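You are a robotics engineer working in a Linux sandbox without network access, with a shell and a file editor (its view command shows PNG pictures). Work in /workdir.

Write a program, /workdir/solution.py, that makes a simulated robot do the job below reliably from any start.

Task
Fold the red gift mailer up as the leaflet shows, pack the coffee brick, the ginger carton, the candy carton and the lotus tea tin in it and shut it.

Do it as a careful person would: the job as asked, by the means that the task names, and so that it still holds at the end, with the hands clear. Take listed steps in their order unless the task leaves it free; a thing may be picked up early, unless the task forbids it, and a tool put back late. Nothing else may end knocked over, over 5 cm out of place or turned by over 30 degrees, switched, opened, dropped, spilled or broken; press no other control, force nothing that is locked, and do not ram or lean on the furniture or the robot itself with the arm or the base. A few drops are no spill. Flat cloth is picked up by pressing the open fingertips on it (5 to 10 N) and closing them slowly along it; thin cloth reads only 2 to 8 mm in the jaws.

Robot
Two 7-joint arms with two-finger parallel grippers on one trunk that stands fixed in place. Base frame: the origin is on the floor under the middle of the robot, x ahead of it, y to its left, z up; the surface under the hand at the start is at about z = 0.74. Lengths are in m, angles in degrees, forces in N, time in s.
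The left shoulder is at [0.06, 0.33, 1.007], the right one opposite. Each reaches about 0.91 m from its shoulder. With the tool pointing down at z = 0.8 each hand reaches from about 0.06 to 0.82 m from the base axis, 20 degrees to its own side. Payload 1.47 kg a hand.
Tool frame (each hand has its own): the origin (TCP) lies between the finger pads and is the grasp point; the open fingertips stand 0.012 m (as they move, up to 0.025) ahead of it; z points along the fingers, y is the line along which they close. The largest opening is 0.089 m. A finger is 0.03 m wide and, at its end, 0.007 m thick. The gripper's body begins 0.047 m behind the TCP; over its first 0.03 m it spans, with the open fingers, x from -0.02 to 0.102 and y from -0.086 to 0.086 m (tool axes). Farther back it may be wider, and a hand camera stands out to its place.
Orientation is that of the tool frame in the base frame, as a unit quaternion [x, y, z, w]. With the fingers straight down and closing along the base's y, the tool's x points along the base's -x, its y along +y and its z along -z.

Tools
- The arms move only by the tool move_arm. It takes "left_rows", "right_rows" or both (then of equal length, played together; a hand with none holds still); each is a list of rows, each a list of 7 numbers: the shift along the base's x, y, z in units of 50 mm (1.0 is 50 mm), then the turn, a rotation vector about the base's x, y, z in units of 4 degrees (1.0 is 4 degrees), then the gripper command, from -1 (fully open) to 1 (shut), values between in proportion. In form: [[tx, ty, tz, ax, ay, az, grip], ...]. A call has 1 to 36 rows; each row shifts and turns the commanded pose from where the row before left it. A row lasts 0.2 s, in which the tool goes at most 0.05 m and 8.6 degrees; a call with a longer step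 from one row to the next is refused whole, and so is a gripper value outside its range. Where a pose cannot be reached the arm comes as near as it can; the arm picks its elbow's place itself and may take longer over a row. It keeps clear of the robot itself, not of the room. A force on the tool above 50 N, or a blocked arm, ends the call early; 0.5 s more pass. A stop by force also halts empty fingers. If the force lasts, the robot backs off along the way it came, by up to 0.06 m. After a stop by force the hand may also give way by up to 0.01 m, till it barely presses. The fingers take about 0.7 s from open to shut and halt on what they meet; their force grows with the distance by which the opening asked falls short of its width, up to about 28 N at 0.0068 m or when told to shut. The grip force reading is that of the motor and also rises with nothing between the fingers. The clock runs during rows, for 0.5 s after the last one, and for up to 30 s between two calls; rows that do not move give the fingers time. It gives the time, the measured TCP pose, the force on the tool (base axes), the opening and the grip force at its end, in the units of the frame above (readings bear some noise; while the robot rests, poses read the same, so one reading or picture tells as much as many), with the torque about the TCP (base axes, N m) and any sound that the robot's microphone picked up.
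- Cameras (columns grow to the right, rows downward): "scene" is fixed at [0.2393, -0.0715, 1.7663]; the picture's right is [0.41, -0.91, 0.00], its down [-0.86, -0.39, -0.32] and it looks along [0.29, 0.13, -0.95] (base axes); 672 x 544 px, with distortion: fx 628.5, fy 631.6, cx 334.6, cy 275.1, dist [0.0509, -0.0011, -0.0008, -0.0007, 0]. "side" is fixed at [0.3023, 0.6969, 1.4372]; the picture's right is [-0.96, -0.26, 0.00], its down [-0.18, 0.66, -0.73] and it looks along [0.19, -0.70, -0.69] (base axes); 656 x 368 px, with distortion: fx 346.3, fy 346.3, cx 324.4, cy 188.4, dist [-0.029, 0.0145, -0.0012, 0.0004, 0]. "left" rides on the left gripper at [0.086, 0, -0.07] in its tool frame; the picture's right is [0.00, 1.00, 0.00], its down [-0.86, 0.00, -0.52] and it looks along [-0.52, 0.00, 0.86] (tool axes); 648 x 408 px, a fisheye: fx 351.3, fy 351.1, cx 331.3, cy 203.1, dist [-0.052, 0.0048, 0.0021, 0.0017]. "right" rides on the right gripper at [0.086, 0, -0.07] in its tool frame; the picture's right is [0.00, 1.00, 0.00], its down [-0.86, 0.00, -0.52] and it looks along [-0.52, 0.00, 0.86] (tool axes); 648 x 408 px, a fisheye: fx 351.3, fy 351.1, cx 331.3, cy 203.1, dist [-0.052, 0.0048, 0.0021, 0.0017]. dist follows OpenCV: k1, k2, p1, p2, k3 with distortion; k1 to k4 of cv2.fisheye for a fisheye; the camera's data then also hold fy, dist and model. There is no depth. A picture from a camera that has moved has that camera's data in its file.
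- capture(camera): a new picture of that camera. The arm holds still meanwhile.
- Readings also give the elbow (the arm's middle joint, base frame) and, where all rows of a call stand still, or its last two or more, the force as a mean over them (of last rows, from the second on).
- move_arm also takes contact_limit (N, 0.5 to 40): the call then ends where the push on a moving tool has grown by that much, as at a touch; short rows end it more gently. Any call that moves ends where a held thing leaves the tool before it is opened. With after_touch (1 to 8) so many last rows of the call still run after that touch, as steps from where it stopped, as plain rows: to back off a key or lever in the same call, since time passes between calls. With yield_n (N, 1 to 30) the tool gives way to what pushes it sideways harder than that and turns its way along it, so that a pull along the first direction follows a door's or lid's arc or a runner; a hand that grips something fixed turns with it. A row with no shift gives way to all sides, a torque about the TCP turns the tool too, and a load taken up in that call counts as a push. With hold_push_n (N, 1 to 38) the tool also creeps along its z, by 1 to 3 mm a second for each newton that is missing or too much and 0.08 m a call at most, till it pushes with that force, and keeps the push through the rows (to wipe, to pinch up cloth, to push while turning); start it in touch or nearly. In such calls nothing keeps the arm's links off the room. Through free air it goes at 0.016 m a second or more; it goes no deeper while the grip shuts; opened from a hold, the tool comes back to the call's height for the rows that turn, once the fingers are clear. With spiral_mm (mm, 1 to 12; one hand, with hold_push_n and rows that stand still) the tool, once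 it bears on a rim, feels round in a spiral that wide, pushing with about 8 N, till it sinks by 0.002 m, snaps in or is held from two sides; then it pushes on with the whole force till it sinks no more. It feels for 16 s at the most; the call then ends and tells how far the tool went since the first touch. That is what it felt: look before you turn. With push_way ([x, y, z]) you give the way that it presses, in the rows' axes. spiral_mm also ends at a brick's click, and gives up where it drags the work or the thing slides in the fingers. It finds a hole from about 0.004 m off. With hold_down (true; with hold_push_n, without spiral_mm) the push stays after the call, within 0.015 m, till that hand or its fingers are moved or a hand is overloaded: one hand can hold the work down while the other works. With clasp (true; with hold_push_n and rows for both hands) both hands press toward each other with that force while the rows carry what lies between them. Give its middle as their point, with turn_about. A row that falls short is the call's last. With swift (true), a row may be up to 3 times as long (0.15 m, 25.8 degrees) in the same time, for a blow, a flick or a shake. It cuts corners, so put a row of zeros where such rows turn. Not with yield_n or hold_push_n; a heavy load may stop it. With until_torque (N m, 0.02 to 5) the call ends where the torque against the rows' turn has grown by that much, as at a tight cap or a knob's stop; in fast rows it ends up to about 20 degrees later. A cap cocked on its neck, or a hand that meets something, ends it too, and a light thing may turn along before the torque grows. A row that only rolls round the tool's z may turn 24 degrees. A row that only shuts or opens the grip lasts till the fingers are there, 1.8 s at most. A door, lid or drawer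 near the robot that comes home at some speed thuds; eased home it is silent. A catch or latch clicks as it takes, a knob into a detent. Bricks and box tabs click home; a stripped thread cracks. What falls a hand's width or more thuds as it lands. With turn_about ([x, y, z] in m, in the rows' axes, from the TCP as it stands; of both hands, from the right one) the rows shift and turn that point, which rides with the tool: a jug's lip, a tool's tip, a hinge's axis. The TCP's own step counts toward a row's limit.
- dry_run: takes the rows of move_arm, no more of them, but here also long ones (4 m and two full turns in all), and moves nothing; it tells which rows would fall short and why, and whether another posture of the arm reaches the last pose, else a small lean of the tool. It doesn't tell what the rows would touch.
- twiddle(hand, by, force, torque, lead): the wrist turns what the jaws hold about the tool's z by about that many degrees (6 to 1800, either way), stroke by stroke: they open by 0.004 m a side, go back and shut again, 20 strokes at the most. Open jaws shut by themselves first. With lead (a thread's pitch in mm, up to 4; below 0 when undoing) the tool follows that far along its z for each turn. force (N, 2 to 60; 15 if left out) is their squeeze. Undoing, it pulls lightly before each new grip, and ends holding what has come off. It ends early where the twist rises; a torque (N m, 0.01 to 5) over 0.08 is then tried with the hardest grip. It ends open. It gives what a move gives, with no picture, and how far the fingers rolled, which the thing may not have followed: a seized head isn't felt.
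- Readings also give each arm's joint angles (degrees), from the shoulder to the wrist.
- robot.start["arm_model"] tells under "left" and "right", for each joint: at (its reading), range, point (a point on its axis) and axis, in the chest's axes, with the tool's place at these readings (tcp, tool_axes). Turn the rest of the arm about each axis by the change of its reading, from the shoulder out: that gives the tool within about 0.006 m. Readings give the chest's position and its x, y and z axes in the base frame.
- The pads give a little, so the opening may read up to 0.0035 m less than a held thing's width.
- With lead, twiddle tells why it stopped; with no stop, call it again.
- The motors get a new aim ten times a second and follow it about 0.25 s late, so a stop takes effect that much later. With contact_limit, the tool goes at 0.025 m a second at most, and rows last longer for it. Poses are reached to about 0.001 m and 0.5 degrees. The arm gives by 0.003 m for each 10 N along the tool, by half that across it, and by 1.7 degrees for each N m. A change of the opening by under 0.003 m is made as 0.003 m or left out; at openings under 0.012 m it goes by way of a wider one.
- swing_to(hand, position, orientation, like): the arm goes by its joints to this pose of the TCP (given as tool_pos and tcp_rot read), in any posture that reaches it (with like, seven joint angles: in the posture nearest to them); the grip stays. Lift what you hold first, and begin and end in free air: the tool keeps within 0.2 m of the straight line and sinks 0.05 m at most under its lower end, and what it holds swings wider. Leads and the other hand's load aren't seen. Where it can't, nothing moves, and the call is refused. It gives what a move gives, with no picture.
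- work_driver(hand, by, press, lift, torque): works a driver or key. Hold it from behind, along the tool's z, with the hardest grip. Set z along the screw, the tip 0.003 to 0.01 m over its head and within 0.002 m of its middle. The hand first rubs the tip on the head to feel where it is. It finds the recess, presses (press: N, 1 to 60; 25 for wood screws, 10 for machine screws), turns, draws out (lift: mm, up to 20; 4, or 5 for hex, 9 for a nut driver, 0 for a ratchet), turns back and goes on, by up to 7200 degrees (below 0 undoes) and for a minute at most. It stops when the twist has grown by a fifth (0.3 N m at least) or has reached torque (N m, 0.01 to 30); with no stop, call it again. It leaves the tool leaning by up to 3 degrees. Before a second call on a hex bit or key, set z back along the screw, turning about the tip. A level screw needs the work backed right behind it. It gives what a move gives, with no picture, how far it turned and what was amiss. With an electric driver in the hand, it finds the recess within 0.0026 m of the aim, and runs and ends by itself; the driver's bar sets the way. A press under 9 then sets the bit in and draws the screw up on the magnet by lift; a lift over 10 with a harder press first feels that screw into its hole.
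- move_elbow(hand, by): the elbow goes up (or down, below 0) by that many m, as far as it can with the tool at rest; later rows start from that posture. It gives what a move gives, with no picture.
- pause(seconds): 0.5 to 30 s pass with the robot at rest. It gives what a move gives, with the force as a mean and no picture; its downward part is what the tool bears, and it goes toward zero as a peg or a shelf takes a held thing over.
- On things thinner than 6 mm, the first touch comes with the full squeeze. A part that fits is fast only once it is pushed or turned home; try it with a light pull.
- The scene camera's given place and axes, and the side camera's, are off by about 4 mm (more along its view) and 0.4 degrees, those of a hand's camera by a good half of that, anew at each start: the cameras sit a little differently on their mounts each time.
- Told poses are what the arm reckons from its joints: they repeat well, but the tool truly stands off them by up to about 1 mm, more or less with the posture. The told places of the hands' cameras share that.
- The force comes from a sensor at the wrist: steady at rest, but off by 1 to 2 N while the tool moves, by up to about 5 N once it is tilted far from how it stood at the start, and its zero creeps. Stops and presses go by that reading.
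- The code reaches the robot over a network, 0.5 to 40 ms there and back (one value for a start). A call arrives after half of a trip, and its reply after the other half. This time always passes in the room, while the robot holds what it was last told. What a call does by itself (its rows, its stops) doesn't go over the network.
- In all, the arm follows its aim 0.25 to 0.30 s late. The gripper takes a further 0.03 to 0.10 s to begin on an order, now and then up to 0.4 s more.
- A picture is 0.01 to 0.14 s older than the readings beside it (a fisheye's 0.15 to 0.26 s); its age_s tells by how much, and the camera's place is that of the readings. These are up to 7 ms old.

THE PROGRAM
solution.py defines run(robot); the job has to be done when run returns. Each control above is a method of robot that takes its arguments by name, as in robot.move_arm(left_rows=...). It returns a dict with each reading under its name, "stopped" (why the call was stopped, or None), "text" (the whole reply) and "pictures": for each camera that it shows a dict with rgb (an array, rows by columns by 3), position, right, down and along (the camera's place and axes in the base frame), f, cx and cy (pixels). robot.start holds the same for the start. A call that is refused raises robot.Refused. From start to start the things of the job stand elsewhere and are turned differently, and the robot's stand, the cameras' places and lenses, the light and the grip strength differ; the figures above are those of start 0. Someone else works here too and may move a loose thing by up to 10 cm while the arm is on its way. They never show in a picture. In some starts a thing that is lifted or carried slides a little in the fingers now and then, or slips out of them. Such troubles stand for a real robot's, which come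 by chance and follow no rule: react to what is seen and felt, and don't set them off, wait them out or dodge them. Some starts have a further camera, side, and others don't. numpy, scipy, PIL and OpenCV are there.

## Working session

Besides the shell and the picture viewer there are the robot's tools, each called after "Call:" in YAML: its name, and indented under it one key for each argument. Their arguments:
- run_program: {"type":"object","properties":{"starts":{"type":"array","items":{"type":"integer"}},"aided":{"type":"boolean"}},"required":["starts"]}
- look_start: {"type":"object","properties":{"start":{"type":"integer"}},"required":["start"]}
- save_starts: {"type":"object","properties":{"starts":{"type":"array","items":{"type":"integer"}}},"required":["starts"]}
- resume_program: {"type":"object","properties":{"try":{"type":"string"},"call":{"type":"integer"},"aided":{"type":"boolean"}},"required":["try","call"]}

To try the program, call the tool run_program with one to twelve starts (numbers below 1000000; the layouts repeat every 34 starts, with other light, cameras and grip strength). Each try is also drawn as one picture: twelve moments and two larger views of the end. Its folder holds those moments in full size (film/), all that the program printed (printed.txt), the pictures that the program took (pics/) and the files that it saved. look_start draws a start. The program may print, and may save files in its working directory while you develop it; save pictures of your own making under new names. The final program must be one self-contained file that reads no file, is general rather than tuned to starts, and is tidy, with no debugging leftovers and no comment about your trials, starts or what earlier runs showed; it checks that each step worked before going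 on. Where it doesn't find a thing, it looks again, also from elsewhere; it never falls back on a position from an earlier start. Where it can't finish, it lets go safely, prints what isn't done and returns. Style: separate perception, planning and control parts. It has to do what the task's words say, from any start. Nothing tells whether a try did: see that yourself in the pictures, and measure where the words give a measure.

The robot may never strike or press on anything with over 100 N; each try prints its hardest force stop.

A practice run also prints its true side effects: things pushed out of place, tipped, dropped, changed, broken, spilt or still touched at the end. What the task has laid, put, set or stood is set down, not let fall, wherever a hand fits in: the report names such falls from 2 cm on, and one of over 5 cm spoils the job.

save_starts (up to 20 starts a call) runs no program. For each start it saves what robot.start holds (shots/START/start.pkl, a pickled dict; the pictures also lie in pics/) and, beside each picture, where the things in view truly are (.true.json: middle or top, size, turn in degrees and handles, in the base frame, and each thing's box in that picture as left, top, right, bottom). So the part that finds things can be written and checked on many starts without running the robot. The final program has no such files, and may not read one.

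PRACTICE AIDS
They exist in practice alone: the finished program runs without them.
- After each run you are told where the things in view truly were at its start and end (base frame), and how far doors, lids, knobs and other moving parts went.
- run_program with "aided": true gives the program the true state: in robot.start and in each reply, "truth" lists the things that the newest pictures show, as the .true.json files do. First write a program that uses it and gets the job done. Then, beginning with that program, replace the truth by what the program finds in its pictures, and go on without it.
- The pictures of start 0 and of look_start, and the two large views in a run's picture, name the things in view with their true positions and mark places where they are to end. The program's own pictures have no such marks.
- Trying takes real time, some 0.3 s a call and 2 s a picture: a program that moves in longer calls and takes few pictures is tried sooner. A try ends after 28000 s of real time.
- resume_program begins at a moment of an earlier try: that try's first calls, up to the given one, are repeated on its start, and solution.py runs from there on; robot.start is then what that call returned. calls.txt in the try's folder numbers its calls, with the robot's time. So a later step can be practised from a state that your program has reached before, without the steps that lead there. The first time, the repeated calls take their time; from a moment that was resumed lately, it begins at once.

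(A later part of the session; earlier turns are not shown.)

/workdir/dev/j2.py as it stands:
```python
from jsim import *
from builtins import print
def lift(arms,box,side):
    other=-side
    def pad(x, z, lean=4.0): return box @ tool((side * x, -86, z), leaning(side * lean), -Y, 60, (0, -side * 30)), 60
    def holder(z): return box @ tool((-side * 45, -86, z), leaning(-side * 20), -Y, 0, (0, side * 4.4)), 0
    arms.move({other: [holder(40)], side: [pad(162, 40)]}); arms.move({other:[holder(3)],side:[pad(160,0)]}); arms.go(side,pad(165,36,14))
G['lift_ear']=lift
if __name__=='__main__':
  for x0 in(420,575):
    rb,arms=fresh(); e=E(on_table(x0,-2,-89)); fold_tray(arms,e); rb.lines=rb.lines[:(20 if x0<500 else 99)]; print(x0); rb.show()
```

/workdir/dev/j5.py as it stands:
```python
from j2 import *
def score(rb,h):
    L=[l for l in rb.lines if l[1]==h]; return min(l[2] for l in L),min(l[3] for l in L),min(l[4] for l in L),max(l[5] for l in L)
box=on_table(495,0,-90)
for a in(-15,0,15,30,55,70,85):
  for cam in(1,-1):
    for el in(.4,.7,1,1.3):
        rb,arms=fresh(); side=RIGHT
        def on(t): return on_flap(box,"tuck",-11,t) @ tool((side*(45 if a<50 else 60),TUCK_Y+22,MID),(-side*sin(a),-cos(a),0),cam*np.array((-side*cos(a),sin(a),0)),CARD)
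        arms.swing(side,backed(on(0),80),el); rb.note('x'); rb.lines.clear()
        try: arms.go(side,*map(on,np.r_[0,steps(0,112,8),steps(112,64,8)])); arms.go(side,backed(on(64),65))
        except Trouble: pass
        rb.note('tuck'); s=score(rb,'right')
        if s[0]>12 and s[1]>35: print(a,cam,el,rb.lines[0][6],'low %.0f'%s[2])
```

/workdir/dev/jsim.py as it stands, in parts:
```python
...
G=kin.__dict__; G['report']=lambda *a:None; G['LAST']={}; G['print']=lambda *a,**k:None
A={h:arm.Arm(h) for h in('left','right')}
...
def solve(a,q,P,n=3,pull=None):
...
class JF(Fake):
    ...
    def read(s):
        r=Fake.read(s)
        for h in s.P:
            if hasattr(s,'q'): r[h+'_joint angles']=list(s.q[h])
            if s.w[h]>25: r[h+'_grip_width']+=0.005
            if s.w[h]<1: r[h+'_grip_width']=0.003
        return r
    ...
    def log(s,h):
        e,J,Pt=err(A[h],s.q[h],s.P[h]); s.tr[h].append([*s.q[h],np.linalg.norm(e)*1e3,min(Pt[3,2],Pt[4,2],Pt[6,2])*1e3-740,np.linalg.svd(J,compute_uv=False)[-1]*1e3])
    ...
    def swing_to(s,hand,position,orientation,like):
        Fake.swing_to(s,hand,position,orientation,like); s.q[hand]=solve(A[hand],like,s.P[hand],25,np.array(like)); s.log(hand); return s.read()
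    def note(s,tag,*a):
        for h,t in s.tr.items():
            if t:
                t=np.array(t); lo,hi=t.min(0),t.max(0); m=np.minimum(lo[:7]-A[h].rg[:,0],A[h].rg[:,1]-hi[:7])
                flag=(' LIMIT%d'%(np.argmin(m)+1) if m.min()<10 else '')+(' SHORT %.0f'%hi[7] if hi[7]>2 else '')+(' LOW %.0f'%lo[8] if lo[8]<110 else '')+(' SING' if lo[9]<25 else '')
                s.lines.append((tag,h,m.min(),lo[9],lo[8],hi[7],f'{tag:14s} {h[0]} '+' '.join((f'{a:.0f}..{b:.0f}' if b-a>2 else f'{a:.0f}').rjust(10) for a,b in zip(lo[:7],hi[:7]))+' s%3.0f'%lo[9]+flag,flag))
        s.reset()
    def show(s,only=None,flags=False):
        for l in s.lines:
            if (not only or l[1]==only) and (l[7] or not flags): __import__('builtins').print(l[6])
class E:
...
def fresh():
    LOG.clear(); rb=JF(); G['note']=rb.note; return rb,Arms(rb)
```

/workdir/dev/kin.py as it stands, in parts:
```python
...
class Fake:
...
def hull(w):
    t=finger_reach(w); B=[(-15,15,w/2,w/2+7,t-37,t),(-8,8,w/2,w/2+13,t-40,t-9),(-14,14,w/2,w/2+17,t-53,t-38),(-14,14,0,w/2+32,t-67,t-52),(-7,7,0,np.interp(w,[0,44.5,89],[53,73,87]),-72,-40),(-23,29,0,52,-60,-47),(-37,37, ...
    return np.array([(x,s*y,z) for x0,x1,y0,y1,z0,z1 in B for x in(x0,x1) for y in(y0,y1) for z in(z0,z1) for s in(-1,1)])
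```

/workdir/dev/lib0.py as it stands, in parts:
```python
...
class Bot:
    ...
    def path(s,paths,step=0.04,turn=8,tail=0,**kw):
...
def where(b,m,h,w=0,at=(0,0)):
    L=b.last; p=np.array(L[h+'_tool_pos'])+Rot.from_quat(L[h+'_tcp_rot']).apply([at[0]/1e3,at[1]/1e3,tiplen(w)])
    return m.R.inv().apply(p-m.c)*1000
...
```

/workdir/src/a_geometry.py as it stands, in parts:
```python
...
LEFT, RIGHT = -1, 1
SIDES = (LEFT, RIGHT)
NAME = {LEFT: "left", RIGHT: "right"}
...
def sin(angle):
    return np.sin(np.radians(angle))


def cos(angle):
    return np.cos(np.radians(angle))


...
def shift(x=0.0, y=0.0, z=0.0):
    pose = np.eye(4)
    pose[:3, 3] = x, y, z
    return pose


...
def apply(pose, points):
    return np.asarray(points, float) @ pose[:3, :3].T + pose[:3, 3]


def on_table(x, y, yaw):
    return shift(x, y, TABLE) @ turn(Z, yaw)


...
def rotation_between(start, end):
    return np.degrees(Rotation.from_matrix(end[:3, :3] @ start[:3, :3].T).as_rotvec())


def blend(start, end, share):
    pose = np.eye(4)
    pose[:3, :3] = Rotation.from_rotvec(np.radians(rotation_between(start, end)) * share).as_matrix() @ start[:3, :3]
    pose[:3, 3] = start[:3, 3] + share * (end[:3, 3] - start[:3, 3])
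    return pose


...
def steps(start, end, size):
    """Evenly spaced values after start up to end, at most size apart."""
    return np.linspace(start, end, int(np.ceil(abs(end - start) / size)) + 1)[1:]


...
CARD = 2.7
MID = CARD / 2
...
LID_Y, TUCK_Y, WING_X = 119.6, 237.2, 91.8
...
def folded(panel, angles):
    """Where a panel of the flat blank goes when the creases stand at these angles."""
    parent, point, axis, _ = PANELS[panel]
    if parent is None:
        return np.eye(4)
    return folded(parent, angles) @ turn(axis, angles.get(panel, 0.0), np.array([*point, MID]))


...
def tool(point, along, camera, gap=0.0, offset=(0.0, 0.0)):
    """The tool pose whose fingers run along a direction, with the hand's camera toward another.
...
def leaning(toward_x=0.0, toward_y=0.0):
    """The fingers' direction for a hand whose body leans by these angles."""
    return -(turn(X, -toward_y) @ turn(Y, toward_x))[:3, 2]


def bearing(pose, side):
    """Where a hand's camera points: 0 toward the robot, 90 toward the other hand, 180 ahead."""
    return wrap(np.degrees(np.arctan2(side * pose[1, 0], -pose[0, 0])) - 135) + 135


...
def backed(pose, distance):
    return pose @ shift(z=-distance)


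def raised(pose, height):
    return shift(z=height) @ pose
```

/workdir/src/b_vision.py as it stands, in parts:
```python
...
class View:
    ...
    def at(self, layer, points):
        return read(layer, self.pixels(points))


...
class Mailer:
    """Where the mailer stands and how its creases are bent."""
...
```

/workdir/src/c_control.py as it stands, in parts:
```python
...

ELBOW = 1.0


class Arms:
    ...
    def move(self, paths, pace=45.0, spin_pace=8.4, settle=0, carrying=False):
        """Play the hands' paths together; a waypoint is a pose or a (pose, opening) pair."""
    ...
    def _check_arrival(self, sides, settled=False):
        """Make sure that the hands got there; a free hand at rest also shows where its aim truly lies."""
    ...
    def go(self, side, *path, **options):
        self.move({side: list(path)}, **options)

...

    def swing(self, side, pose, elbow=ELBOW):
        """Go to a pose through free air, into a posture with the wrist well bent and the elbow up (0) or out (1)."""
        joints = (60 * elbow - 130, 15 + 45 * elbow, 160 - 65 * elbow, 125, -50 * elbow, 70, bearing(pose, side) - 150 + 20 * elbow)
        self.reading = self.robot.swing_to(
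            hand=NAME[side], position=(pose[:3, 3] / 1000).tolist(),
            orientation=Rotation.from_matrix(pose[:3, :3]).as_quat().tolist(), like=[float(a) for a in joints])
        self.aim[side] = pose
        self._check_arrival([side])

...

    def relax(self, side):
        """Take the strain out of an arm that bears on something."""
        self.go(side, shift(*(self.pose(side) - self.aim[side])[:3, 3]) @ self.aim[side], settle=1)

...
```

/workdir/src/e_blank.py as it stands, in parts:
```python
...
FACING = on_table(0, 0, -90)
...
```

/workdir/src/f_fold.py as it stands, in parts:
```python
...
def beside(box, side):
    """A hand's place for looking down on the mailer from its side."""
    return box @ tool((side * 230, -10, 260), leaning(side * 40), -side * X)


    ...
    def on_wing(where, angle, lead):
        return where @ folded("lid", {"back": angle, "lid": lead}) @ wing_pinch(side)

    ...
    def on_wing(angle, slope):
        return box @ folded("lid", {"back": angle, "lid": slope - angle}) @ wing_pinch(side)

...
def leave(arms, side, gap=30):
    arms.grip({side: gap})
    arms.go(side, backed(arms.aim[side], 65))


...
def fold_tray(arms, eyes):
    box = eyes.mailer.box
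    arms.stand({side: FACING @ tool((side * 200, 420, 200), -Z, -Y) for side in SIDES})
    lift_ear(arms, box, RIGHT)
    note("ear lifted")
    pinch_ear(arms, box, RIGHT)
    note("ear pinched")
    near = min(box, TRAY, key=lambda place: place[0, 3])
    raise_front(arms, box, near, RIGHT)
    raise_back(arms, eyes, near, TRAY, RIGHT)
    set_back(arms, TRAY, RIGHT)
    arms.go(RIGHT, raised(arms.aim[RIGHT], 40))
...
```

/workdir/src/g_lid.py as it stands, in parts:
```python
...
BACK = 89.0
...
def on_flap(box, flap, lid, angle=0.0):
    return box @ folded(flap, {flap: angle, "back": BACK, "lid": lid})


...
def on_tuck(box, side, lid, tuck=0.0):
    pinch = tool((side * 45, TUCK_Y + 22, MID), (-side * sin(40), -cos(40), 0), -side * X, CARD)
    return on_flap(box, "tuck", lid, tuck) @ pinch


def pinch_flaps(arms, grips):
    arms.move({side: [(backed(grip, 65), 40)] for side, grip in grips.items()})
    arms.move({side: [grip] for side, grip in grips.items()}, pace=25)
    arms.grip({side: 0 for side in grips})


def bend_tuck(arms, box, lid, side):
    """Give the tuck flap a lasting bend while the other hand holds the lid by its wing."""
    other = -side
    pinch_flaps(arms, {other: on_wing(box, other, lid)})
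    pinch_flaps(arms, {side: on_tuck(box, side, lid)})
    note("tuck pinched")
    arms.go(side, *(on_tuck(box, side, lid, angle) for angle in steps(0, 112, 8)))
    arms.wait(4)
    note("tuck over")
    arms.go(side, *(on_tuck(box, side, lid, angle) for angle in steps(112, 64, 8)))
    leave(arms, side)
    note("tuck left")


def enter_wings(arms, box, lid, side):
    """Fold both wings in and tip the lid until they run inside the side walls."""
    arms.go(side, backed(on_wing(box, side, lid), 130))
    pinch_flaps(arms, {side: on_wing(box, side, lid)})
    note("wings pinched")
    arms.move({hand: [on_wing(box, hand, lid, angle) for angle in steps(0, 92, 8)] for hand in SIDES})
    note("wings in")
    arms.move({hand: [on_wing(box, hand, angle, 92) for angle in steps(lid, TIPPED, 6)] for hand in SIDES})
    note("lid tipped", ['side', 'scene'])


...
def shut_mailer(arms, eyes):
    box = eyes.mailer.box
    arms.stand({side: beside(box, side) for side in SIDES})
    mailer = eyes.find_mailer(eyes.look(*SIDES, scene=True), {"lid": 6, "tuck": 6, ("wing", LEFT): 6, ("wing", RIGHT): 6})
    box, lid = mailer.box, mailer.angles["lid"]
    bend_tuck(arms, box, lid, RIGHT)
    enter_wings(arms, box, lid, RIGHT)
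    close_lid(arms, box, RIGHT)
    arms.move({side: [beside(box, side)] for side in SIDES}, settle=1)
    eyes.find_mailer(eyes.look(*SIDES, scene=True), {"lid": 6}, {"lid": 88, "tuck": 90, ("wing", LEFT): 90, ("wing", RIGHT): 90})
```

```bash
cd /workdir && sed -i 's/if s\[0\]>12 and s\[1\]>35: //' dev/j5.py && python dev/j5.py | cut -c1-170
```

```text
-15 1 0.4 tuck           r -161..-139  -116..-69    90..163     -3..12    -38..10   121..132    -64..13 s 20 LIMIT2 SHORT 554 LOW -7 SING low -7
-15 1 0.7 tuck           r      2..29      3..57     29..43    35..129  -121..-34    53..112    -52..67 s 22 SHORT 67 SING low 142
-15 1 1 tuck           r     15..40      3..54     17..28    36..129  -116..-25    50..111    -55..69 s 23 SHORT 44 SING low 142
-15 1 1.3 tuck           r      1..28      4..57     30..45    24..129  -121..-36    54..116    -52..66 s  4 SHORT 90 SING low 142
-15 -1 0.4 tuck           r -158..-139  -116..-69   100..163     -3..12    -35..10   121..132   116..175 s 20 LIMIT2 SHORT 549 LOW -3 SING low -3
-15 -1 0.7 tuck           r     5..132    10..118    -93..39    36..136    -57..36     5..112   127..175 s 23 LIMIT2 SHORT 60 SING low 118
-15 -1 1 tuck           r    15..132    11..118    -93..28    36..136    -57..36     5..111   125..175 s 23 LIMIT2 SHORT 44 SING low 118
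-15 -1 1.3 tuck           r     1..132    10..118    -93..45    25..136    -59..36     5..115   128..175 s  5 LIMIT2 SHORT 94 SING low 118
0 1 0.4 tuck           r  -146..-99    -44..10   143..162    49..138   -125..17    22..101    -70..85 s 43 low 141
0 1 0.7 tuck           r    -62..-1     23..60    51..112    46..142  -151..-48    50..110    -43..58 s 41 low 141
0 1 1 tuck           r    29..175    22..118    11..158         -3  -175..-55   103..158    -73..31 s 28 LIMIT1 SHORT 1090 LOW -139 low -139
0 1 1.3 tuck           r    29..175    26..118    12..159         -3  -175..-55   103..161    -74..36 s 32 LIMIT1 SHORT 1091 LOW -139 low -139
0 -1 0.4 tuck           r  -146..-39   -116..-5    78..162    49..145    -61..49   -25..101   110..175 s 43 LIMIT2 SHORT 9 low 111
0 -1 0.7 tuck           r   -41..141     4..118   -103..89    46..145    -75..41   -25..110   137..175 s 41 LIMIT2 SHORT 79 low 113
0 -1 1 tuck           r    29..175    24..118    11..158         -3  -175..-55   103..159   101..175 s 30 LIMIT1 SHORT 1129 LOW -139 low -139
0 -1 1.3 tuck           r    29..175    18..118    11..159         -3  -175..-55   103..160    99..175 s 24 LIMIT1 SHORT 1132 LOW -139 SING low -139
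15 1 0.4 tuck           r -147..-104    -33..15   125..159    69..145   -151..29     -4..88    -79..92 s 18 SING low 142
15 1 0.7 tuck           r   -90..-20     11..62    54..121    68..148  -175..-42     16..97    -40..58 s 44 LIMIT5 low 142
15 1 1 tuck           r   -90..-20     11..64    54..121    68..148  -175..-43     16..97    -40..58 s 44 LIMIT5 low 142
15 1 1.3 tuck           r   -90..-20     11..65    54..121    68..148  -175..-45     16..97    -39..58 s 44 LIMIT5 low 142
15 -1 0.4 tuck           r  -147..-41   -110..-3    62..159    69..149    -66..43    -54..88   101..175 s 19 LIMIT7 SHORT 3 SING low 117
15 -1 0.7 tuck           r   -55..-22    45..106    73..112    68..150  -175..-42     41..97   140..175 s 73 LIMIT5 SHORT 183 low 142
15 -1 1 tuck           r   -55..-22    47..106    73..112    68..150  -175..-43     44..97   140..175 s 73 LIMIT5 SHORT 183 low 142
15 -1 1.3 tuck           r   -55..-22    50..106    73..112    68..150  -175..-45     47..97   141..175 s 73 LIMIT5 SHORT 183 low 142
30 1 0.4 tuck           r  -148..-47   -116..-3    73..164    83..152    43..175      6..85  -175..-88 s 36 LIMIT2 SHORT 140 low 124
30 1 0.7 tuck           r   -90..115      2..71   -82..115    84..148  -175..-35      1..86   -43..133 s 49 LIMIT5 SHORT 51 low 145
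30 1 1 tuck           r   -90..115      2..82   -82..115    83..149  -175..-39      1..86   -41..133 s 49 LIMIT5 SHORT 52 low 145
30 1 1.3 tuck           r   -75..-37    63..116    69..104    83..151  -175..-43     33..82    -39..17 s 86 LIMIT5 SHORT 202 low 129
30 -1 0.4 tuck           r -148..-120     -28..9   150..175    83..148    43..175      5..87    -93..92 s 35 LIMIT3 SHORT 21 low 145
30 -1 0.7 tuck           r   -76..-37    47..118    72..105    84..151  -175..-35     20..78   137..175 s 63 LIMIT2 SHORT 126 low 115
30 -1 1 tuck           r   -76..-37    55..118    72..105    83..151  -175..-39     28..80   139..175 s 77 LIMIT2 SHORT 126 low 115
30 -1 1.3 tuck           r   -76..-37    64..118    72..105    83..151  -175..-43     34..82   141..175 s 88 LIMIT2 SHORT 126 low 115
55 1 0.4 tuck           r   -80..-34     49..74     42..90   102..143   -77..-23    -65..58  -122..-55 s 24 LOW 75 SING low 75
55 1 0.7 tuck           r   -71..-53    54..118     72..93   101..132  -173..-30    -18..60   -59..-21 s 37 LIMIT2 SHORT 9 LOW 100 low 100
55 1 1 tuck           r   -71..-52    54..118     72..97   101..131  -172..-38    -19..64   -54..-22 s 38 LIMIT2 SHORT 3 LOW 99 low 99
55 1 1.3 tuck           r   -71..-51    54..118    72..101   100..132  -172..-45    -19..67   -60..-22 s 37 LIMIT2 SHORT 3 LOW 99 low 99
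55 -1 0.4 tuck           r   -80..-34     49..74     42..90   102..143   -77..-23    -65..58    58..125 s 24 LOW 75 SING low 75
55 -1 0.7 tuck           r   -71..-53    54..118     72..93   101..132  -173..-30    -18..60   121..159 s 37 LIMIT2 SHORT 9 LOW 100 low 100
55 -1 1 tuck           r   -71..-52    54..118     72..97   101..131  -172..-38    -19..64   126..158 s 38 LIMIT2 SHORT 3 LOW 99 low 99
55 -1 1.3 tuck           r   -71..-51    54..118    72..101   100..132  -172..-45    -19..67   120..158 s 37 LIMIT2 SHORT 3 LOW 99 low 99
70 1 0.4 tuck           r   -81..-58    88..118     74..90   109..139   -68..-23      4..50  -164..-60 s 65 LIMIT2 low 116
70 1 0.7 tuck           r   -81..-58    88..118     74..94   108..139   -74..-32      4..53  -164..-54 s 65 LIMIT2 low 116
70 1 1 tuck           r   -81..-57    88..118     74..98   107..139   -77..-32      4..57  -164..-49 s 65 LIMIT2 low 116
70 1 1.3 tuck           r   -81..-56    88..118    74..101   107..139   -79..-32      4..60  -164..-46 s 66 LIMIT2 low 116
70 -1 0.4 tuck           r   -81..-58    88..118     74..90   109..139   -68..-23      4..50    16..120 s 65 LIMIT2 low 116
70 -1 0.7 tuck           r   -81..-58    88..118     74..94   108..139   -74..-32      4..53    16..126 s 65 LIMIT2 low 116
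70 -1 1 tuck           r   -81..-57    88..118     74..98   107..139   -77..-32      4..57    16..131 s 65 LIMIT2 low 116
70 -1 1.3 tuck           r   -81..-56    88..118    74..101   107..139   -79..-32      4..60    16..134 s 66 LIMIT2 low 116
85 1 0.4 tuck           r   -76..-61   103..118     83..90   112..124   -45..-22     30..47  -174..-64 s113 LIMIT2 low 124
85 1 0.7 tuck           r   -76..-61   103..118     83..92   112..124   -46..-22     30..48  -174..-62 s113 LIMIT2 low 124
85 1 1 tuck           r   -76..-61   103..118     83..91   112..124   -46..-22     30..47  -174..-63 s113 LIMIT2 low 124
85 1 1.3 tuck           r   -76..-60   103..118     83..96   111..124   -48..-22     30..53  -174..-54 s113 LIMIT2 low 124
85 -1 0.4 tuck           r  -127..-42    87..118    21..101    79..145  -175..-68    -54..53 -175..-158 s 30 LIMIT2 SHORT 952 LOW -46 low -46
85 -1 0.7 tuck           r  -127..-42    87..118    21..101    79..145  -175..-68    -54..52 -175..-158 s 30 LIMIT2 SHORT 952 LOW -46 low -46
85 -1 1 tuck           r  -136..-42    77..112    45..110    79..164  -175..-79    -54..56 -175..-158 s 63 LIMIT5 SHORT 775 LOW 40 low 40
85 -1 1.3 tuck           r  -127..-42    87..118    21..101    79..145  -175..-68    -54..52 -175..-158 s 30 LIMIT2 SHORT 952 LOW -46 low -46
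```

```bash
cd /workdir && cat > dev/post.py <<'EOF'
"""Batch IK: enumerate the postures at a path's first pose and track the path from each."""
from j2 import *
def bfk(a,q):
    n=len(q); R=np.tile(np.eye(3),(n,1,1)); t=np.zeros((n,3)); P=[];Ax=[]
    for i in range(7):
        p=R@a.pt[i]+t; x=R@a.ax[i]; P.append(p); Ax.append(x); Q=Rotation.from_rotvec(x*np.radians(q[:,i:i+1]-a.at[i])).as_matrix(); R=Q@R; t=np.einsum('nij,nj->ni',Q,t-p)+p
    return R@a.tcp+t,R@a.R0,np.stack(P,1),np.stack(Ax,1)
def berr(a,q,P):
    t,Q,Pt,Ax=bfk(a,q); e=np.c_[P[:3,3]/1e3-t,0.3*Rotation.from_matrix(P[:3,:3]@Q.transpose(0,2,1)).as_rotvec()]
    return e,np.concatenate([np.cross(Ax,t[:,None]-Pt),0.3*Ax],2).transpose(0,2,1),Pt
def bsolve(a,q,P,n=2):
    for k in range(n):
        e,J,_=berr(a,q,P); m=np.minimum(q-a.rg[:,0],a.rg[:,1]-q); w=np.ones_like(q)
        for r in range(2):
            Jw=J*w[:,None]; dq=np.einsum('nij,ni->nj',Jw,np.linalg.solve(Jw@J.transpose(0,2,1)+1e-4*np.eye(6),e[...,None])[...,0])
            w=np.where(np.sign(dq)==np.sign(q-a.rg.mean(1)),np.clip(m/15,0.01,1),1)
        q=np.clip(q+np.degrees(np.clip(dq,-.3,.3)),*a.rg.T)
    return q
def postures(side,P,n=300,seed=0):
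    a=A[NAME[side]]; r=np.random.default_rng(seed); q=r.uniform([-175,-110,-175,30,-175,-90,-175],[175,110,175,170,175,150,175],(n,7)); q=bsolve(a,q,P,30)
    e,J,Pt=berr(a,q,P); q=q[(np.linalg.norm(e,axis=1)<5e-4)&(Pt[:,3,2]>0.9)]; keep=[]
    for x in q:
        if all(np.abs(x-k).max()>8 for k in keep): keep.append(x)
    return np.array(keep)
def follow(side,q,path):
    a=A[NAME[side]]; T=[]; prev=path[0]
    for P in path:
        n=max(1,int(np.ceil(max(np.linalg.norm(P[:3,3]-prev[:3,3])/22,np.linalg.norm(rotation_between(prev,P))/4.2))))
        for f in np.arange(1,n+1)/n:
            B=blend(prev,P,f); q0=q; q=bsolve(a,q,B); e,J,Pt=berr(a,q,B)
            T.append(np.c_[q,np.linalg.norm(e,axis=1)*1e3,Pt[:,[3,4,6],2].min(1)*1e3-740,np.linalg.svd(J,compute_uv=False)[:,-1]*1e3,np.abs(q-q0).max(1),-side*Pt[:,3,1]*1e3])
        prev=P
    T=np.array(T); lo,hi=T.min(0),T.max(0); m=np.minimum(lo[:,:7]-a.rg[:,0],a.rg[:,1]-hi[:,:7]).min(1)
    sc=np.minimum.reduce([m,lo[:,9]/2,lo[:,8]-95,(18-hi[:,10])*3,(lo[:,11]-170)/3])-hi[:,7]*(hi[:,7]>2)
    return sc,lo,hi,q
def fmt(lo,hi): return ' '.join((f'{a:.0f}..{b:.0f}' if b-a>2 else f'{a:.0f}').rjust(10) for a,b in zip(lo[:7],hi[:7]))+' sing %.0f low %.0f step %.0f elb %.0f'%(lo[9],lo[8],hi[10],lo[11])
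def best(side,path,top=1,tag='',q=None):
    q=postures(side,path[0]) if q is None else np.array(q,float)
    if not len(q): print(tag,'none'); return
    sc,lo,hi,qe=follow(side,q,path)
    for i in np.argsort(-sc)[:top]: print(tag,'%.0f'%sc[i],tuple(q[i].round().astype(int).tolist()),fmt(lo[i],hi[i]))
EOF
cat > dev/j6.py <<'EOF'
from post import *
box=on_table(495,0,-90); side=RIGHT
for a in(0,15,30,45,60,75,88):
  for cam in(1,-1):
        def on(t): return on_flap(box,"tuck",-11,t) @ tool((side*(45 if a<50 else 60),TUCK_Y+22,MID),(-side*sin(a),-cos(a),0),cam*np.array((-side*cos(a),sin(a),0)),CARD)
        best(side,[backed(on(0),65),*map(on,np.r_[0,steps(0,112,8),steps(112,64,8)]),backed(on(64),65)],2,f'{a} {cam}')
EOF
time python dev/j6.py
```

```text
0 1 9 (21, 50, 15, 33, -5, 109, -60)     16..40     -8..50      8..16    33..139   -133..-4    25..109    -60..75 sing 17 low 141 step 15 elb 208
0 1 8 (16, 51, 29, 32, -16, 109, -57)      2..25     -9..51     25..33    32..140  -137..-14    26..109    -57..71 sing 16 low 141 step 15 elb 232
0 -1 -40 (36, 53, -39, 30, 35, 113, 108)    36..141    20..118  -101..-39    30..145      2..52   -26..113   102..165 sing 14 low 105 step 16 elb 51
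0 -1 -42 (-143, -55, 135, 30, 40, 114, 107)  -143..-41  -104..-28    82..135    30..143     23..81   -32..114    99..137 sing 14 low 65 step 16 elb 45
15 1 -2 (-20, 62, 89, 62, -45, 99, -40)   -91..-20     10..66    54..122    62..148  -175..-45     15..99    -40..58 sing 32 low 142 step 19 elb 351
15 1 -2 (-19, 70, 102, 61, -58, 106, -36)   -91..-19     10..76    54..122    61..149  -175..-58    15..106    -36..58 sing 32 low 142 step 19 elb 351
15 -1 -37 (48, 42, -54, 62, 48, 101, 96)    48..110     -4..60   -78..-29    62..146     25..72   -90..101    50..111 sing 22 low 58 step 17 elb 82
15 -1 -38 (-132, -42, 125, 62, 49, 101, 95)  -132..-69     -59..4   101..154    62..146     26..72   -91..101    50..109 sing 20 low 57 step 20 elb 88
30 1 -19 (-24, 33, 50, 82, 8, 75, -68)   -72..-13     11..68    45..111    82..154    -23..37    -95..75  -138..-68 sing 42 low 76 step 11 elb 344
30 1 -19 (-29, 38, 60, 82, 0, 74, -63)    -72..-5     16..68    37..111    82..154    -23..36    -95..74  -138..-63 sing 49 low 76 step 13 elb 321
30 -1 -19 (-23, 33, 49, 82, 8, 75, 112)   -72..-13     10..68    45..111    82..154    -23..37    -95..75    42..112 sing 41 low 76 step 11 elb 342
30 -1 -19 (153, -36, -124, 82, 3, 74, 115)   107..172   -67..-16  -140..-69    82..154    -23..35    -95..74    43..115 sing 52 low 76 step 11 elb 336
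45 1 -3 (138, -38, -116, 94, 14, 64, -76)   104..143   -80..-33  -125..-83    94..155    -46..18    -65..64  -149..-75 sing 90 low 92 step 7 elb 417
45 1 -3 (-42, 38, 64, 94, 14, 64, -75)   -76..-37     33..80     55..97    94..155    -46..18    -65..64  -149..-75 sing 90 low 92 step 7 elb 417
45 -1 24 (-8, 23, 17, 92, 41, 74, 88)     -8..-4    -11..25     17..29    92..145    41..151     27..80    -96..88 sing 74 low 150 step 10 elb 306
45 -1 23 (5, 22, 1, 92, 47, 78, 85)      5..13    -10..24      1..11    92..146    47..152     28..83    -92..85 sing 76 low 150 step 10 elb 296
60 1 13 (-19, 78, 86, 39, 160, -82, 116)   -69..-19     74..92     83..96    39..131   101..160     -82..9    64..117 sing 27 low 156 step 8 elb 376
60 1 11 (-20, 82, 97, 40, 148, -84, 120)   -69..-20     71..84    78..101    40..132   103..148    -84..24    71..123 sing 28 low 156 step 8 elb 378
60 -1 35 (11, 24, -15, 99, 66, 85, 70)     11..20      0..25    -15..-9    99..140    66..128     54..86    -81..70 sing 117 low 157 step 6 elb 293
60 -1 35 (-2, 23, 1, 99, 61, 80, 72)      -2..3      0..25       1..8    99..140    61..125     52..82    -84..72 sing 118 low 157 step 6 elb 317
75 1 13 (-20, 65, 30, 60, -131, -78, 76)   -52..-16     60..93     30..69    60..103 -148..-129   -78..-33    -53..76 sing 55 low 108 step 5 elb 382
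75 1 5 (-24, 68, 41, 59, -141, -75, 81)   -56..-20    65..101     41..78    59..100 -170..-140   -75..-30    -33..81 sing 55 low 129 step 5 elb 396
75 -1 39 (9, 29, -18, 104, 79, 93, 59)      9..16     17..29   -18..-13   104..128    79..109     76..93    -74..59 sing 125 low 164 step 5 elb 297
75 -1 39 (0, 28, -6, 104, 75, 89, 60)      -0..5     16..28     -6..-1   104..128    75..106     73..89    -75..60 sing 127 low 164 step 5 elb 317
88 1 15 (-23, 70, 29, 68, -119, -80, 63)   -34..-18     69..79     29..52     68..83 -134..-117   -80..-58    -52..63 sing 64 low 119 step 4 elb 394
88 1 14 (-29, 75, 44, 66, -134, -73, 69)   -42..-25     75..91     44..71     66..80 -161..-132   -73..-52    -34..69 sing 64 low 139 step 4 elb 418
88 -1 42 (127, -51, -123, 109, 54, 64, 61)   117..133   -71..-51 -123..-108   109..119     42..58     40..64    -50..61 sing 113 low 171 step 4 elb 481
88 -1 41 (-48, 46, 50, 108, 60, 69, 58)   -57..-42     46..59     50..64   108..118     57..64     50..69    -59..58 sing 115 low 171 step 4 elb 458
real	0m2.063s
user	0m2.217s
sys	0m0.031s
```

```bash
cd /workdir && cat > dev/j7.py <<'EOF'
from post import *
box=on_table(495,0,-90); side=RIGHT
def moved(pose, *by): return shift(*box[:3, :3] @ by) @ pose
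for a in(30,40,50):
  for cam in(1,-1):
        def on(lid,w): return on_flap(box,("wing",side),lid,w) @ tool((side*(WING_X+22),LID_Y+62,MID),(-side*sin(a),-cos(a),0),cam*np.array((-side*cos(a),sin(a),0)),CARD)
        c=backed(on(44,92),55)
        best(side,[backed(on(-11,0),65),*(on(-11,w) for w in np.r_[0,steps(0,92,8)]),*(on(l,92) for l in steps(-11,44,6)),c,moved(c,side*70,0,30)],4,f'{a} {cam}')
def presser(lid, clear=0.0, out=48.0,cam=Y,off=-15):
    spot = apply(folded("lid", {"back": BACK, "lid": lid}), (0, LID_Y + out, -clear))
    return box @ tool(spot, leaning(side * 4, np.interp(lid, (40, 80), (8, 4))), cam, 50, (off, 0))
above=presser(44,30)
best(side,[moved(above, side * 170, -30, 70), moved(above, 0, 0, 30), above,presser(50),presser(70),presser(90),presser(90,0,98),presser(90,60,98)],3,'presser')
side=LEFT
def guide(lid, tuck, along=38.0,cam=1,tilt=0):
    spot = apply(folded("tuck", {"back": BACK, "lid": lid, "tuck": tuck}), (0, TUCK_Y + along, 0))
    return box @ tool(spot + (0, -5, -4), leaning(side*tilt, -38), -cam*side * X, 0)
for cam in(1,-1):
    above=guide(54,45,cam=cam); end=guide(70,107,28,cam)
    best(side,[moved(above, side * 110, -30, 20),moved(above,0,-10,0),*(guide(54,a,cam=cam) for a in steps(40,114,8)),end,moved(end,0,-25,5),moved(end,side*150,-25,90)],3,'guide %d'%cam)
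EOF
time python dev/j7.py
```

```text
30 1 11 (-37, 33, 53, 97, 7, 66, -77)    -37..23    -12..36     22..53    97..166   -126..15     20..67   -77..164 sing 60 low 142 step 9 elb 267
30 1 11 (130, -81, -80, 94, -51, 85, -41)   112..156   -85..-29  -111..-73    94..170  -136..-51     56..90   -41..150 sing 53 low 142 step 11 elb 358
30 1 10 (-43, 38, 62, 97, -1, 66, -71)    -43..17    -13..41     27..62    97..166    -127..7     21..68   -71..165 sing 60 low 142 step 9 elb 272
30 1 10 (-11, 24, 21, 96, 25, 70, -89)    -11..45    -11..26     -0..22    96..167   -125..30     19..70   -89..165 sing 58 low 142 step 10 elb 249
30 -1 -32 (-132, -34, 124, 93, 56, 88, 74)  -132..-30   -95..-26    94..127    93..154    56..149     -2..88    72..174 sing 36 low 113 step 10 elb 73
30 -1 -32 (32, 26, -32, 94, 44, 80, 80)    32..149     10..94   -85..-30    94..154    19..151     -3..80    78..175 sing 29 low 115 step 14 elb 73
30 -1 -32 (38, 28, -40, 94, 48, 82, 78)    38..149     13..94   -85..-38    94..154    28..151     -3..82    76..175 sing 29 low 115 step 13 elb 73
30 -1 -32 (-150, -25, 150, 95, 44, 79, 80)  -150..-31    -94..-9    95..152    95..154    19..151     -3..79    78..175 sing 29 low 115 step 15 elb 73
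40 1 10 (-56, 91, 102, 98, -53, 81, -42)   -64..-15     39..94    62..102    98..171  -148..-53    54..116   -42..150 sing 54 low 112 step 8 elb 346
40 1 9 (126, -98, -72, 98, -60, 87, -39)   117..158  -102..-53  -115..-72    98..172  -159..-60    66..123   -39..138 sing 65 low 112 step 7 elb 385
40 1 8 (-52, 103, 113, 97, -65, 91, -37)   -61..-25    61..107    66..113    97..173  -166..-65    73..126   -37..131 sing 69 low 112 step 7 elb 408
40 1 6 (-58, 77, 92, 100, -39, 72, -50)    -64..-0      8..79     51..92   100..167  -137..-39    22..102   -50..169 sing 33 low 112 step 9 elb 286
40 -1 -31 (-173, -64, 158, 40, -122, -95, -95)  -173..-35   -71..-23    98..160    40..159  -144..-99    -95..22   -101..27 sing 24 low 112 step 8 elb 78
40 -1 -31 (7, 64, -22, 40, -122, -95, -95)     7..145     23..71   -82..-20    40..159  -144..-99    -95..22   -101..27 sing 24 low 112 step 8 elb 78
40 -1 -33 (1, 64, -2, 37, -138, -91, -90)     1..147     20..99    -80..-0    37..154 -167..-124     -91..7    -94..54 sing 22 low 112 step 9 elb 72
40 -1 -33 (-6, 66, 23, 35, -160, -88, -82)   -12..148     20..99    -79..25    35..153 -175..-134     -88..5    -85..63 sing 20 low 112 step 9 elb 71
50 1 -16 (-1, 61, -10, 53, -123, -89, 76)     -1..42      5..61    -10..40    53..165  -129..-71   -89..109    71..175 sing 3 low 79 step 9 elb 191
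50 1 -16 (118, -94, -82, 103, -47, 73, -47)   111..174   -96..-43  -128..-82   103..168  -157..-47    34..133   -47..152 sing 74 low 79 step 8 elb 314
50 1 -16 (-5, 61, 0, 52, -131, -87, 79)     -5..32      5..61      0..40    52..165  -131..-73   -87..109    75..175 sing 1 low 79 step 8 elb 198
50 1 -16 (-63, 84, 92, 104, -37, 67, -53)    -68..20      6..86     32..92   104..165  -135..-37    -8..116   -53..174 sing 8 low 79 step 13 elb 222
50 -1 -16 (169, -62, -164, 50, -144, -83, -95)   158..175    -62..-6 -164..-122    50..168  -156..-75   -83..133   -97..-23 sing 8 low 79 step 13 elb 299
50 -1 -16 (-3, 61, -3, 52, -129, -87, -102)     -3..40      5..61     -3..24    52..164  -129..-72   -87..105   -106..-0 sing 0 low 79 step 9 elb 185
50 -1 -16 (1, 61, -13, 53, -121, -90, -105)      1..54      5..61    -13..12    53..163  -126..-70    -90..99    -110..2 sing 4 low 79 step 9 elb 166
50 -1 -16 (7, 62, -26, 54, -110, -95, -108)      7..72      5..62    -31..-5    54..163  -124..-68    -95..91    -113..5 sing 2 low 79 step 10 elb 146
presser 39 (-49, 63, 97, 101, -53, 93, 54)   -49..-15     63..69     81..97    78..108   -64..-53     74..93     54..76 sing 90 low 234 step 5 elb 351
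presser 39 (-50, 54, 92, 102, -46, 86, 50)   -50..-15     54..62     75..92    79..108   -57..-46     67..86     50..72 sing 87 low 234 step 5 elb 346
presser 39 (-46, 74, 105, 100, -63, 102, 59)   -46..-15     74..79    90..105    77..107   -74..-63    85..102     59..79 sing 94 low 234 step 5 elb 354
guide 1 22 (118, -64, -64, 158, -94, 83, 15)   106..152   -67..-53   -93..-60   136..159  -105..-93     77..83      6..29 sing 115 low 208 step 6 elb 394
guide 1 22 (-60, 67, 116, 158, -96, 86, 15)   -73..-28     57..70    88..119   136..159  -107..-95     80..86      5..28 sing 115 low 208 step 6 elb 400
guide 1 21 (-54, 81, 114, 158, -101, 100, 13)   -65..-27     73..83    92..117   137..160 -114..-100    94..100      4..24 sing 110 low 208 step 5 elb 413
guide -1 19 (-25, 29, 96, 146, 96, -64, 40)    -45..14     25..47    61..109   120..148     84..97   -71..-58     30..45 sing 61 low 208 step 11 elb 228
guide -1 10 (1, -2, 63, 143, 118, -37, 26)     -9..22    -12..39     51..67   120..143    89..135   -62..-28      0..45 sing 35 low 208 step 15 elb 215
guide -1 9 (25, -1, 39, 143, 117, -38, 27)     19..36     -8..32     35..41   120..144    96..124   -53..-32     11..44 sing 46 low 208 step 9 elb 197
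real	0m1.605s
user	0m1.758s
sys	0m0.044s
```

```bash
cd /workdir && python - <<'EOF'
p='src/c_control.py'; s=open(p).read()
a=s.index('    def swing('); b=s.index('    def relax(')
s=s[:a]+'''    def swing(self, side, pose, posture=ELBOW_OUT):
        """Go to a pose through free air, into the posture nearest to the given one."""
        joints = (*posture, bearing(pose, side) - 130)[:7]
        self.reading = self.robot.swing_to(
            hand=NAME[side], position=(pose[:3, 3] / 1000).tolist(),
            orientation=Rotation.from_matrix(pose[:3, :3]).as_quat().tolist(), like=[float(a) for a in joints])
        self.aim[side] = pose
        self._check_arrival([side])

    def stand(self, poses, posture=ELBOW_OUT):
        """Bring the hands to rest in free air, each in a good posture."""
        self.move({side: [pose] for side, pose in poses.items()})
        for side, pose in poses.items():
            self.swing(side, pose, posture)

'''+s[b:]
s=s.replace('''ELBOW = 1.0
''','''# Joint angles from which the arms stay clear of their limits; the last one follows from the pose if left out.
ELBOW_OUT = (-70, 60, 95, 125, -50, 70)
ELBOW_WIDE = (-60, 88, 95, 115, -60, 80)
WRIST_ACROSS = (0, 25, -5, 105, 70, 85, 65)
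''')
open(p,'w').write(s)
p='src/f_fold.py'; s=open(p).read()
s=s.replace('''    arms.stand({side: FACING @ tool((side * 200, 420, 200), -Z, -Y) for side in SIDES})
''','''    arms.stand({LEFT: FACING @ tool((-200, 420, 200), -Z, -Y)}, ELBOW_WIDE)
    arms.stand({RIGHT: FACING @ tool((200, 420, 200), -Z, -Y)})
''')
open(p,'w').write(s)
p='src/g_lid.py'; s=open(p).read()
s=s.replace('''tool((side * 45, TUCK_Y + 22, MID), (-side * sin(40), -cos(40), 0), -side * X, CARD)''','''tool((side * 64, TUCK_Y + 21, MID), (-side * sin(70), -cos(70), 0), -Y, CARD)''')
s=s.replace('''    pinch_flaps(arms, {side: on_tuck(box, side, lid)})
''','''    arms.swing(side, raised(backed(on_tuck(box, side, lid), 150), 40), WRIST_ACROSS)
    pinch_flaps(arms, {side: on_tuck(box, side, lid)})
''')
s=s.replace('''    leave(arms, side)
    note("tuck left")
''','''    leave(arms, side)
    arms.go(side, raised(backed(arms.aim[side], 90), 60))
    arms.swing(side, beside(box, side), ELBOW_WIDE)
    note("tuck left")
''')
s=s.replace('''    arms.go(side, backed(on_wing(box, side, lid), 130))
''','')
s=s.replace('''    arms.stand({side: beside(box, side) for side in SIDES})
''','''    arms.stand({side: beside(box, side) for side in SIDES}, ELBOW_WIDE)
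''')
open(p,'w').write(s)
p='dev/jsim.py'; s=open(p).read()
s=s.replace('''        Fake.swing_to(s,hand,position,orientation,like); s.q[hand]=solve(A[hand],like,s.P[hand],25,np.array(like)); s.log(hand); return s.read()''',
'''        import post
        P0=s.P[hand]; Fake.swing_to(s,hand,position,orientation,like); P=s.P[hand]; q0=s.q[hand]; a=A[hand]
        q=post.bsolve(a,np.array(like)+np.random.default_rng(0).normal(0,1,(40,7))*(25,25,25,15,25,15,25),P,20); e=post.berr(a,q,P)[0]; q=q[np.linalg.norm(e,axis=1)<5e-4]
        q=q[np.argmin(np.linalg.norm(q-like,axis=1))]; q=solve(a,q,P,12,np.array(like)); s.q[hand]=q
        t,Q,_,_=post.bfk(a,np.linspace(q0,q,21)); t*=1e3; H=np.einsum('nij,kj->nki',Q,hull(s.w[hand]))+t[:,None]
        s.lines.append(('swing',hand,99,99,999,0,f"   swing {hand[0]} {q0.round().astype(int)} -> {q.round().astype(int)} off line {np.linalg.norm(t-np.linspace(t[0],t[-1],21),axis=1).max():.0f} hand x {H[...,0].min():.0f}..{H[...,0].max():.0f} |y|>{np.abs(H[...,1]).min():.0f} z>{H[...,2].min()-740:.0f}",''))
        s.log(hand); return s.read()''')
open(p,'w').write(s)
EOF
cat > dev/j8.py <<'EOF'
from j2 import *
x0,t=map(float,sys.argv[1:3]); G['TRAY']=on_table(t,0,-90)
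rb,arms=fresh(); e=E(on_table(x0,-2,-89)); fold_tray(arms,e); e.mailer=Mailer(on_table(t-11,0,-90),{'lid':-11}); shut_mailer(arms,e); rb.note('end'); rb.show(flags=len(sys.argv)>3)
EOF
python dev/j8.py 420 500
```

```text
   swing l [  61  -21  -37  134  -14   64 -148] -> [ -68   69  117  129  -57   96 -112] off line 218 hand x 239..483 |y|>1 z>-10
   swing r [  61  -21  -37  134  -14   64 -148] -> [ -77   53  116  130  -47   83 -121] off line 187 hand x 268..496 |y|>28 z>13
ear lifted     l    -68..61    -26..81   -37..117   125..148   -93..-14     58..96  -151..-87 s116
ear lifted     r    -78..61    -26..56   -37..116   125..156   -71..-14     47..83  -151..-99 s110
ear pinched    r   -93..-79     61..70     72..89   157..161   -82..-70     31..43 -130..-114 s 76
wall up        l   -57..-42     54..80    87..107   136..149   -88..-63     60..76     -88..8 s130
wall up        r   -80..-55     71..87     71..77   111..156   -73..-23     35..80 -125..-120 s 90 LOW 94
handover       l   -42..-30     45..52    86..106   140..148   -92..-68     63..74     12..31 s109
ear flat       l   -34..-30     46..58         85   133..145   -91..-70     62..65      5..30 s114
ear flat       r   -72..-58     58..85     74..96   114..152   -72..-19     51..83 -122..-107 s119
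front over     l   -34..-17     60..82     74..84    84..129   -65..-35     68..98    -27..-1 s 99
front over     r   -84..-68     58..61    86..104   144..147   -71..-56     52..66 -123..-110 s126
at wing        l   -50..-21     40..78    76..126    93..147   -90..-39     61..92    -24..33 s100
at wing        r   -83..-46     31..85    64..105    70..137    -52..22     68..87    -136..3 s 76
back up        l   -50..-29     48..66    80..125   111..136   -82..-53     63..82     -14..9 s125
back up        r   -77..-46     80..93     67..79    82..131    -20..21     32..71  -104..-12 s 90
back over      l   -73..-35     53..60    86..108   131..151   -79..-74     65..70      -7..5 s129
back over      r   -87..-81     93..98     70..76   135..142   -31..-22     25..29 -122..-107 s124
released       r   -80..-70     86..92     75..80   112..135    -19..-6     31..53  -102..-83 s119
   swing l [-81  86 114 121 -45  79 -45] -> [-85  77 110 122 -38  73 -51] off line 1 hand x 426..554 |y|>207 z>250
   swing r [ -90   73  119  136  -43   79 -128] -> [ -91   72  119  136  -43   78 -129] off line 0 hand x 307..465 |y|>172 z>219
back ear       l   -85..-56     59..86    78..114   121..150   -78..-38     35..79   -51..-11 s 93
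back ear       r   -91..-61     71..95    75..119   110..136    -69..-4     39..79  -153..-80 s108
front ear      r   -82..-46     61..93    75..102   123..148   -73..-54     39..63 -147..-107 s108
ears           r   -61..-46     61..65     79..92   124..132   -70..-61     55..62 -115..-109 s128
   swing r [-93  62 109 126 -22  65 -62] -> [-87  78 111 124 -38  74 -50] off line 3 hand x 423..531 |y|>206 z>250
back ear       l   -76..-62    61..102     78..91   109..141   -75..-57     42..66  -150..-21 s113
back ear       r   -93..-56     59..78    78..111   124..144   -79..-22     35..74  -112..-13 s 93
front ear      l   -81..-47    72..100    78..102   123..148   -79..-60     46..70 -144..-104 s115
ears           l   -60..-47     70..74     83..95   124..131   -77..-67     63..70 -112..-106 s134
   swing l [-90  70 110 125 -30  69 -56] -> [-87  78 111 124 -38  74 -50] off line 1 hand x 424..531 |y|>207 z>250
   swing r [ -84   85  122  136  -51   88 -121] -> [ -92   73  121  138  -43   79 -128] off line 2 hand x 294..453 |y|>182 z>221
ears done      l   -90..-63     70..78    96..111   124..129   -63..-30     69..74  -108..-50 s133
ears done      r   -92..-62     61..85    85..122   136..142   -67..-43     42..88  -128..-21 s113
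back taken     r   -85..-36     51..67    73..115   112..135   -77..-46     53..75 -126..-101 s117
ears pinched   l   -83..-42     70..78    85..110   117..123   -78..-40     75..84  -107..-55 s134
   swing r [-94  60 108 126 -20  65 -64] -> [-87  78 111 124 -38  74 -50] off line 4 hand x 409..544 |y|>206 z>250
pushed         l        -42         74         84        119        -78         78       -105 s137
pushed         r   -94..-43     46..78    79..111   124..127   -73..-20     55..74  -105..-50 s120
pushed         l        -42         74         84        119        -79         77       -105 s138
under          l   -49..-42     74..79         84   119..123        -80     71..77 -108..-105 s138
under          r   -98..-86    81..113    80..110   125..131   -73..-41     68..80  -153..-58 s131 LIMIT2
over           l   -47..-42     74..77         84   119..121        -80     73..77 -107..-105 s138
over           r   -93..-42    76..113     81..99   117..134   -77..-73     68..87 -147..-104 s131 LIMIT2
down           r        -41     77..80     86..92        117   -83..-77     82..86       -104 s139
nearly         r        -42         80         86        119        -83         82       -104 s140
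squeezed       r        -42         80         87        119        -82         82       -104 s141
rolled         r        -43     75..80     87..95        118   -82..-75     82..87       -105 s139
seated 44      r        -43         75     91..95        118   -79..-75     85..87       -105 s139
under          l   -97..-43    70..109     78..96   117..133   -75..-65     64..83 -155..-106 s132 LIMIT2
under          r   -51..-43     75..83     90..95   118..124   -81..-75     78..87 -108..-104 s139
over           l   -92..-42    71..108     80..98   118..134   -74..-70     64..83 -148..-105 s132 LIMIT2
over           r   -48..-43     78..81         90   119..122        -81     80..84 -106..-104 s140
down           l        -42     72..75     84..90        118   -79..-74     78..81       -105 s136
nearly         l        -42         75         84        119        -79         78       -104 s138
squeezed       l        -42         75         84        120        -79         78       -104 s138
rolled         l        -44     71..75     84..93        118   -79..-72     78..83       -106 s136
seated 44      l        -43         71     88..92        118   -75..-72     80..83       -106 s136
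   swing l [ -83   87  122  136  -52   90 -120] -> [ -92   73  121  138  -43   79 -128] off line 2 hand x 294..453 |y|>195 z>227
   swing r [ -80   91  123  136  -55   94 -117] -> [ -92   73  121  138  -43   79 -128] off line 4 hand x 292..453 |y|>182 z>221
tray           l   -92..-43     71..87    92..122   118..138   -72..-43     79..90 -128..-106 s136
tray           r   -92..-43     73..91    93..123   117..138   -76..-43     79..94 -128..-105 s138
   swing l [-95  57 108 126 -17  64 -67] -> [-79  93 117 122 -50  84 -41] off line 18 hand x 415..532 |y|>199 z>250
   swing r [-95  57 108 126 -17  64 -67] -> [-79  93 117 122 -50  84 -41] off line 18 hand x 401..545 |y|>199 z>250
   swing r [-79  93 117 122 -50  84 -41] -> [-7 23 -8 96 66 98 68] off line 267 hand x 326..678 |y|>91 z>6
tuck pinched   l   -95..-55     57..94    97..119   100..136   -58..-17     64..84  -123..-39 s118
tuck pinched   r     -95..4     23..93    -8..119    96..136    -50..75     64..98   -123..68 s118
tuck over      r       2..5     14..25      -1..1   110..133    77..112     67..85    -78..53 s131
   swing r [ -8  -2 -10 134  79  83  -6] -> [-79  93 117 122 -50  84 -41] off line 306 hand x 238..589 |y|>59 z>31
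tuck left      r     -79..4     -2..93   -10..117   122..135   -50..111     68..84    -69..-6 s137
wings pinched  r   -74..-55     91..94    97..113   100..118   -58..-52     74..83   -41..-39 s118
wings in       l   -65..-47     58..93     93..96   110..132   -93..-62     53..71    -30..88 s123
wings in       r   -65..-47     58..93     93..96   110..132   -93..-62     53..71    -30..88 s123
lid tipped     l   -50..-17     45..56     62..94   132..154  -147..-97    69..107    94..148 s 91
lid tipped     r   -50..-17     45..56     62..94   132..154  -147..-97    69..107    94..148 s 91
presser on     r   -79..-14     38..66    65..109    80..171  -143..-51    64..116    54..151 s 53 LIMIT4
lid half       l   -86..-14      6..50    65..128   141..174  -144..-70    38..116    15..151 s 49 LIMIT4
lid half       r        -21         66         81         92        -59         79         66 s107
tuck pushed    l   -66..-54     -16..3   105..111        139   -68..-57     16..34     12..18 s 44
tuck in        l        -67   -20..-17        112        139        -57     12..15     13..16 s 60
tuck in        r        -23         66         80     94..98   -62..-59     75..78     67..69 s110
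guide off      l    -58..12   -33..-12    21..107   143..166   -62..-36     13..17    -24..20 s 34 SHORT 8
pressed        r        -23         66         79         98        -63         74         69 s114
pressed front  r   -28..-23         64     81..84    98..109        -63     72..76     69..76 s114
shut           r        -28         61     85..88        106   -60..-57     75..78         74 s118
end            l     19..69   -34..-27    -67..10   126..166    -31..17     16..64   -94..-34 s 74
end            r   -77..-35     61..98    92..119   112..130   -65..-54     73..88    -38..67 s123
```

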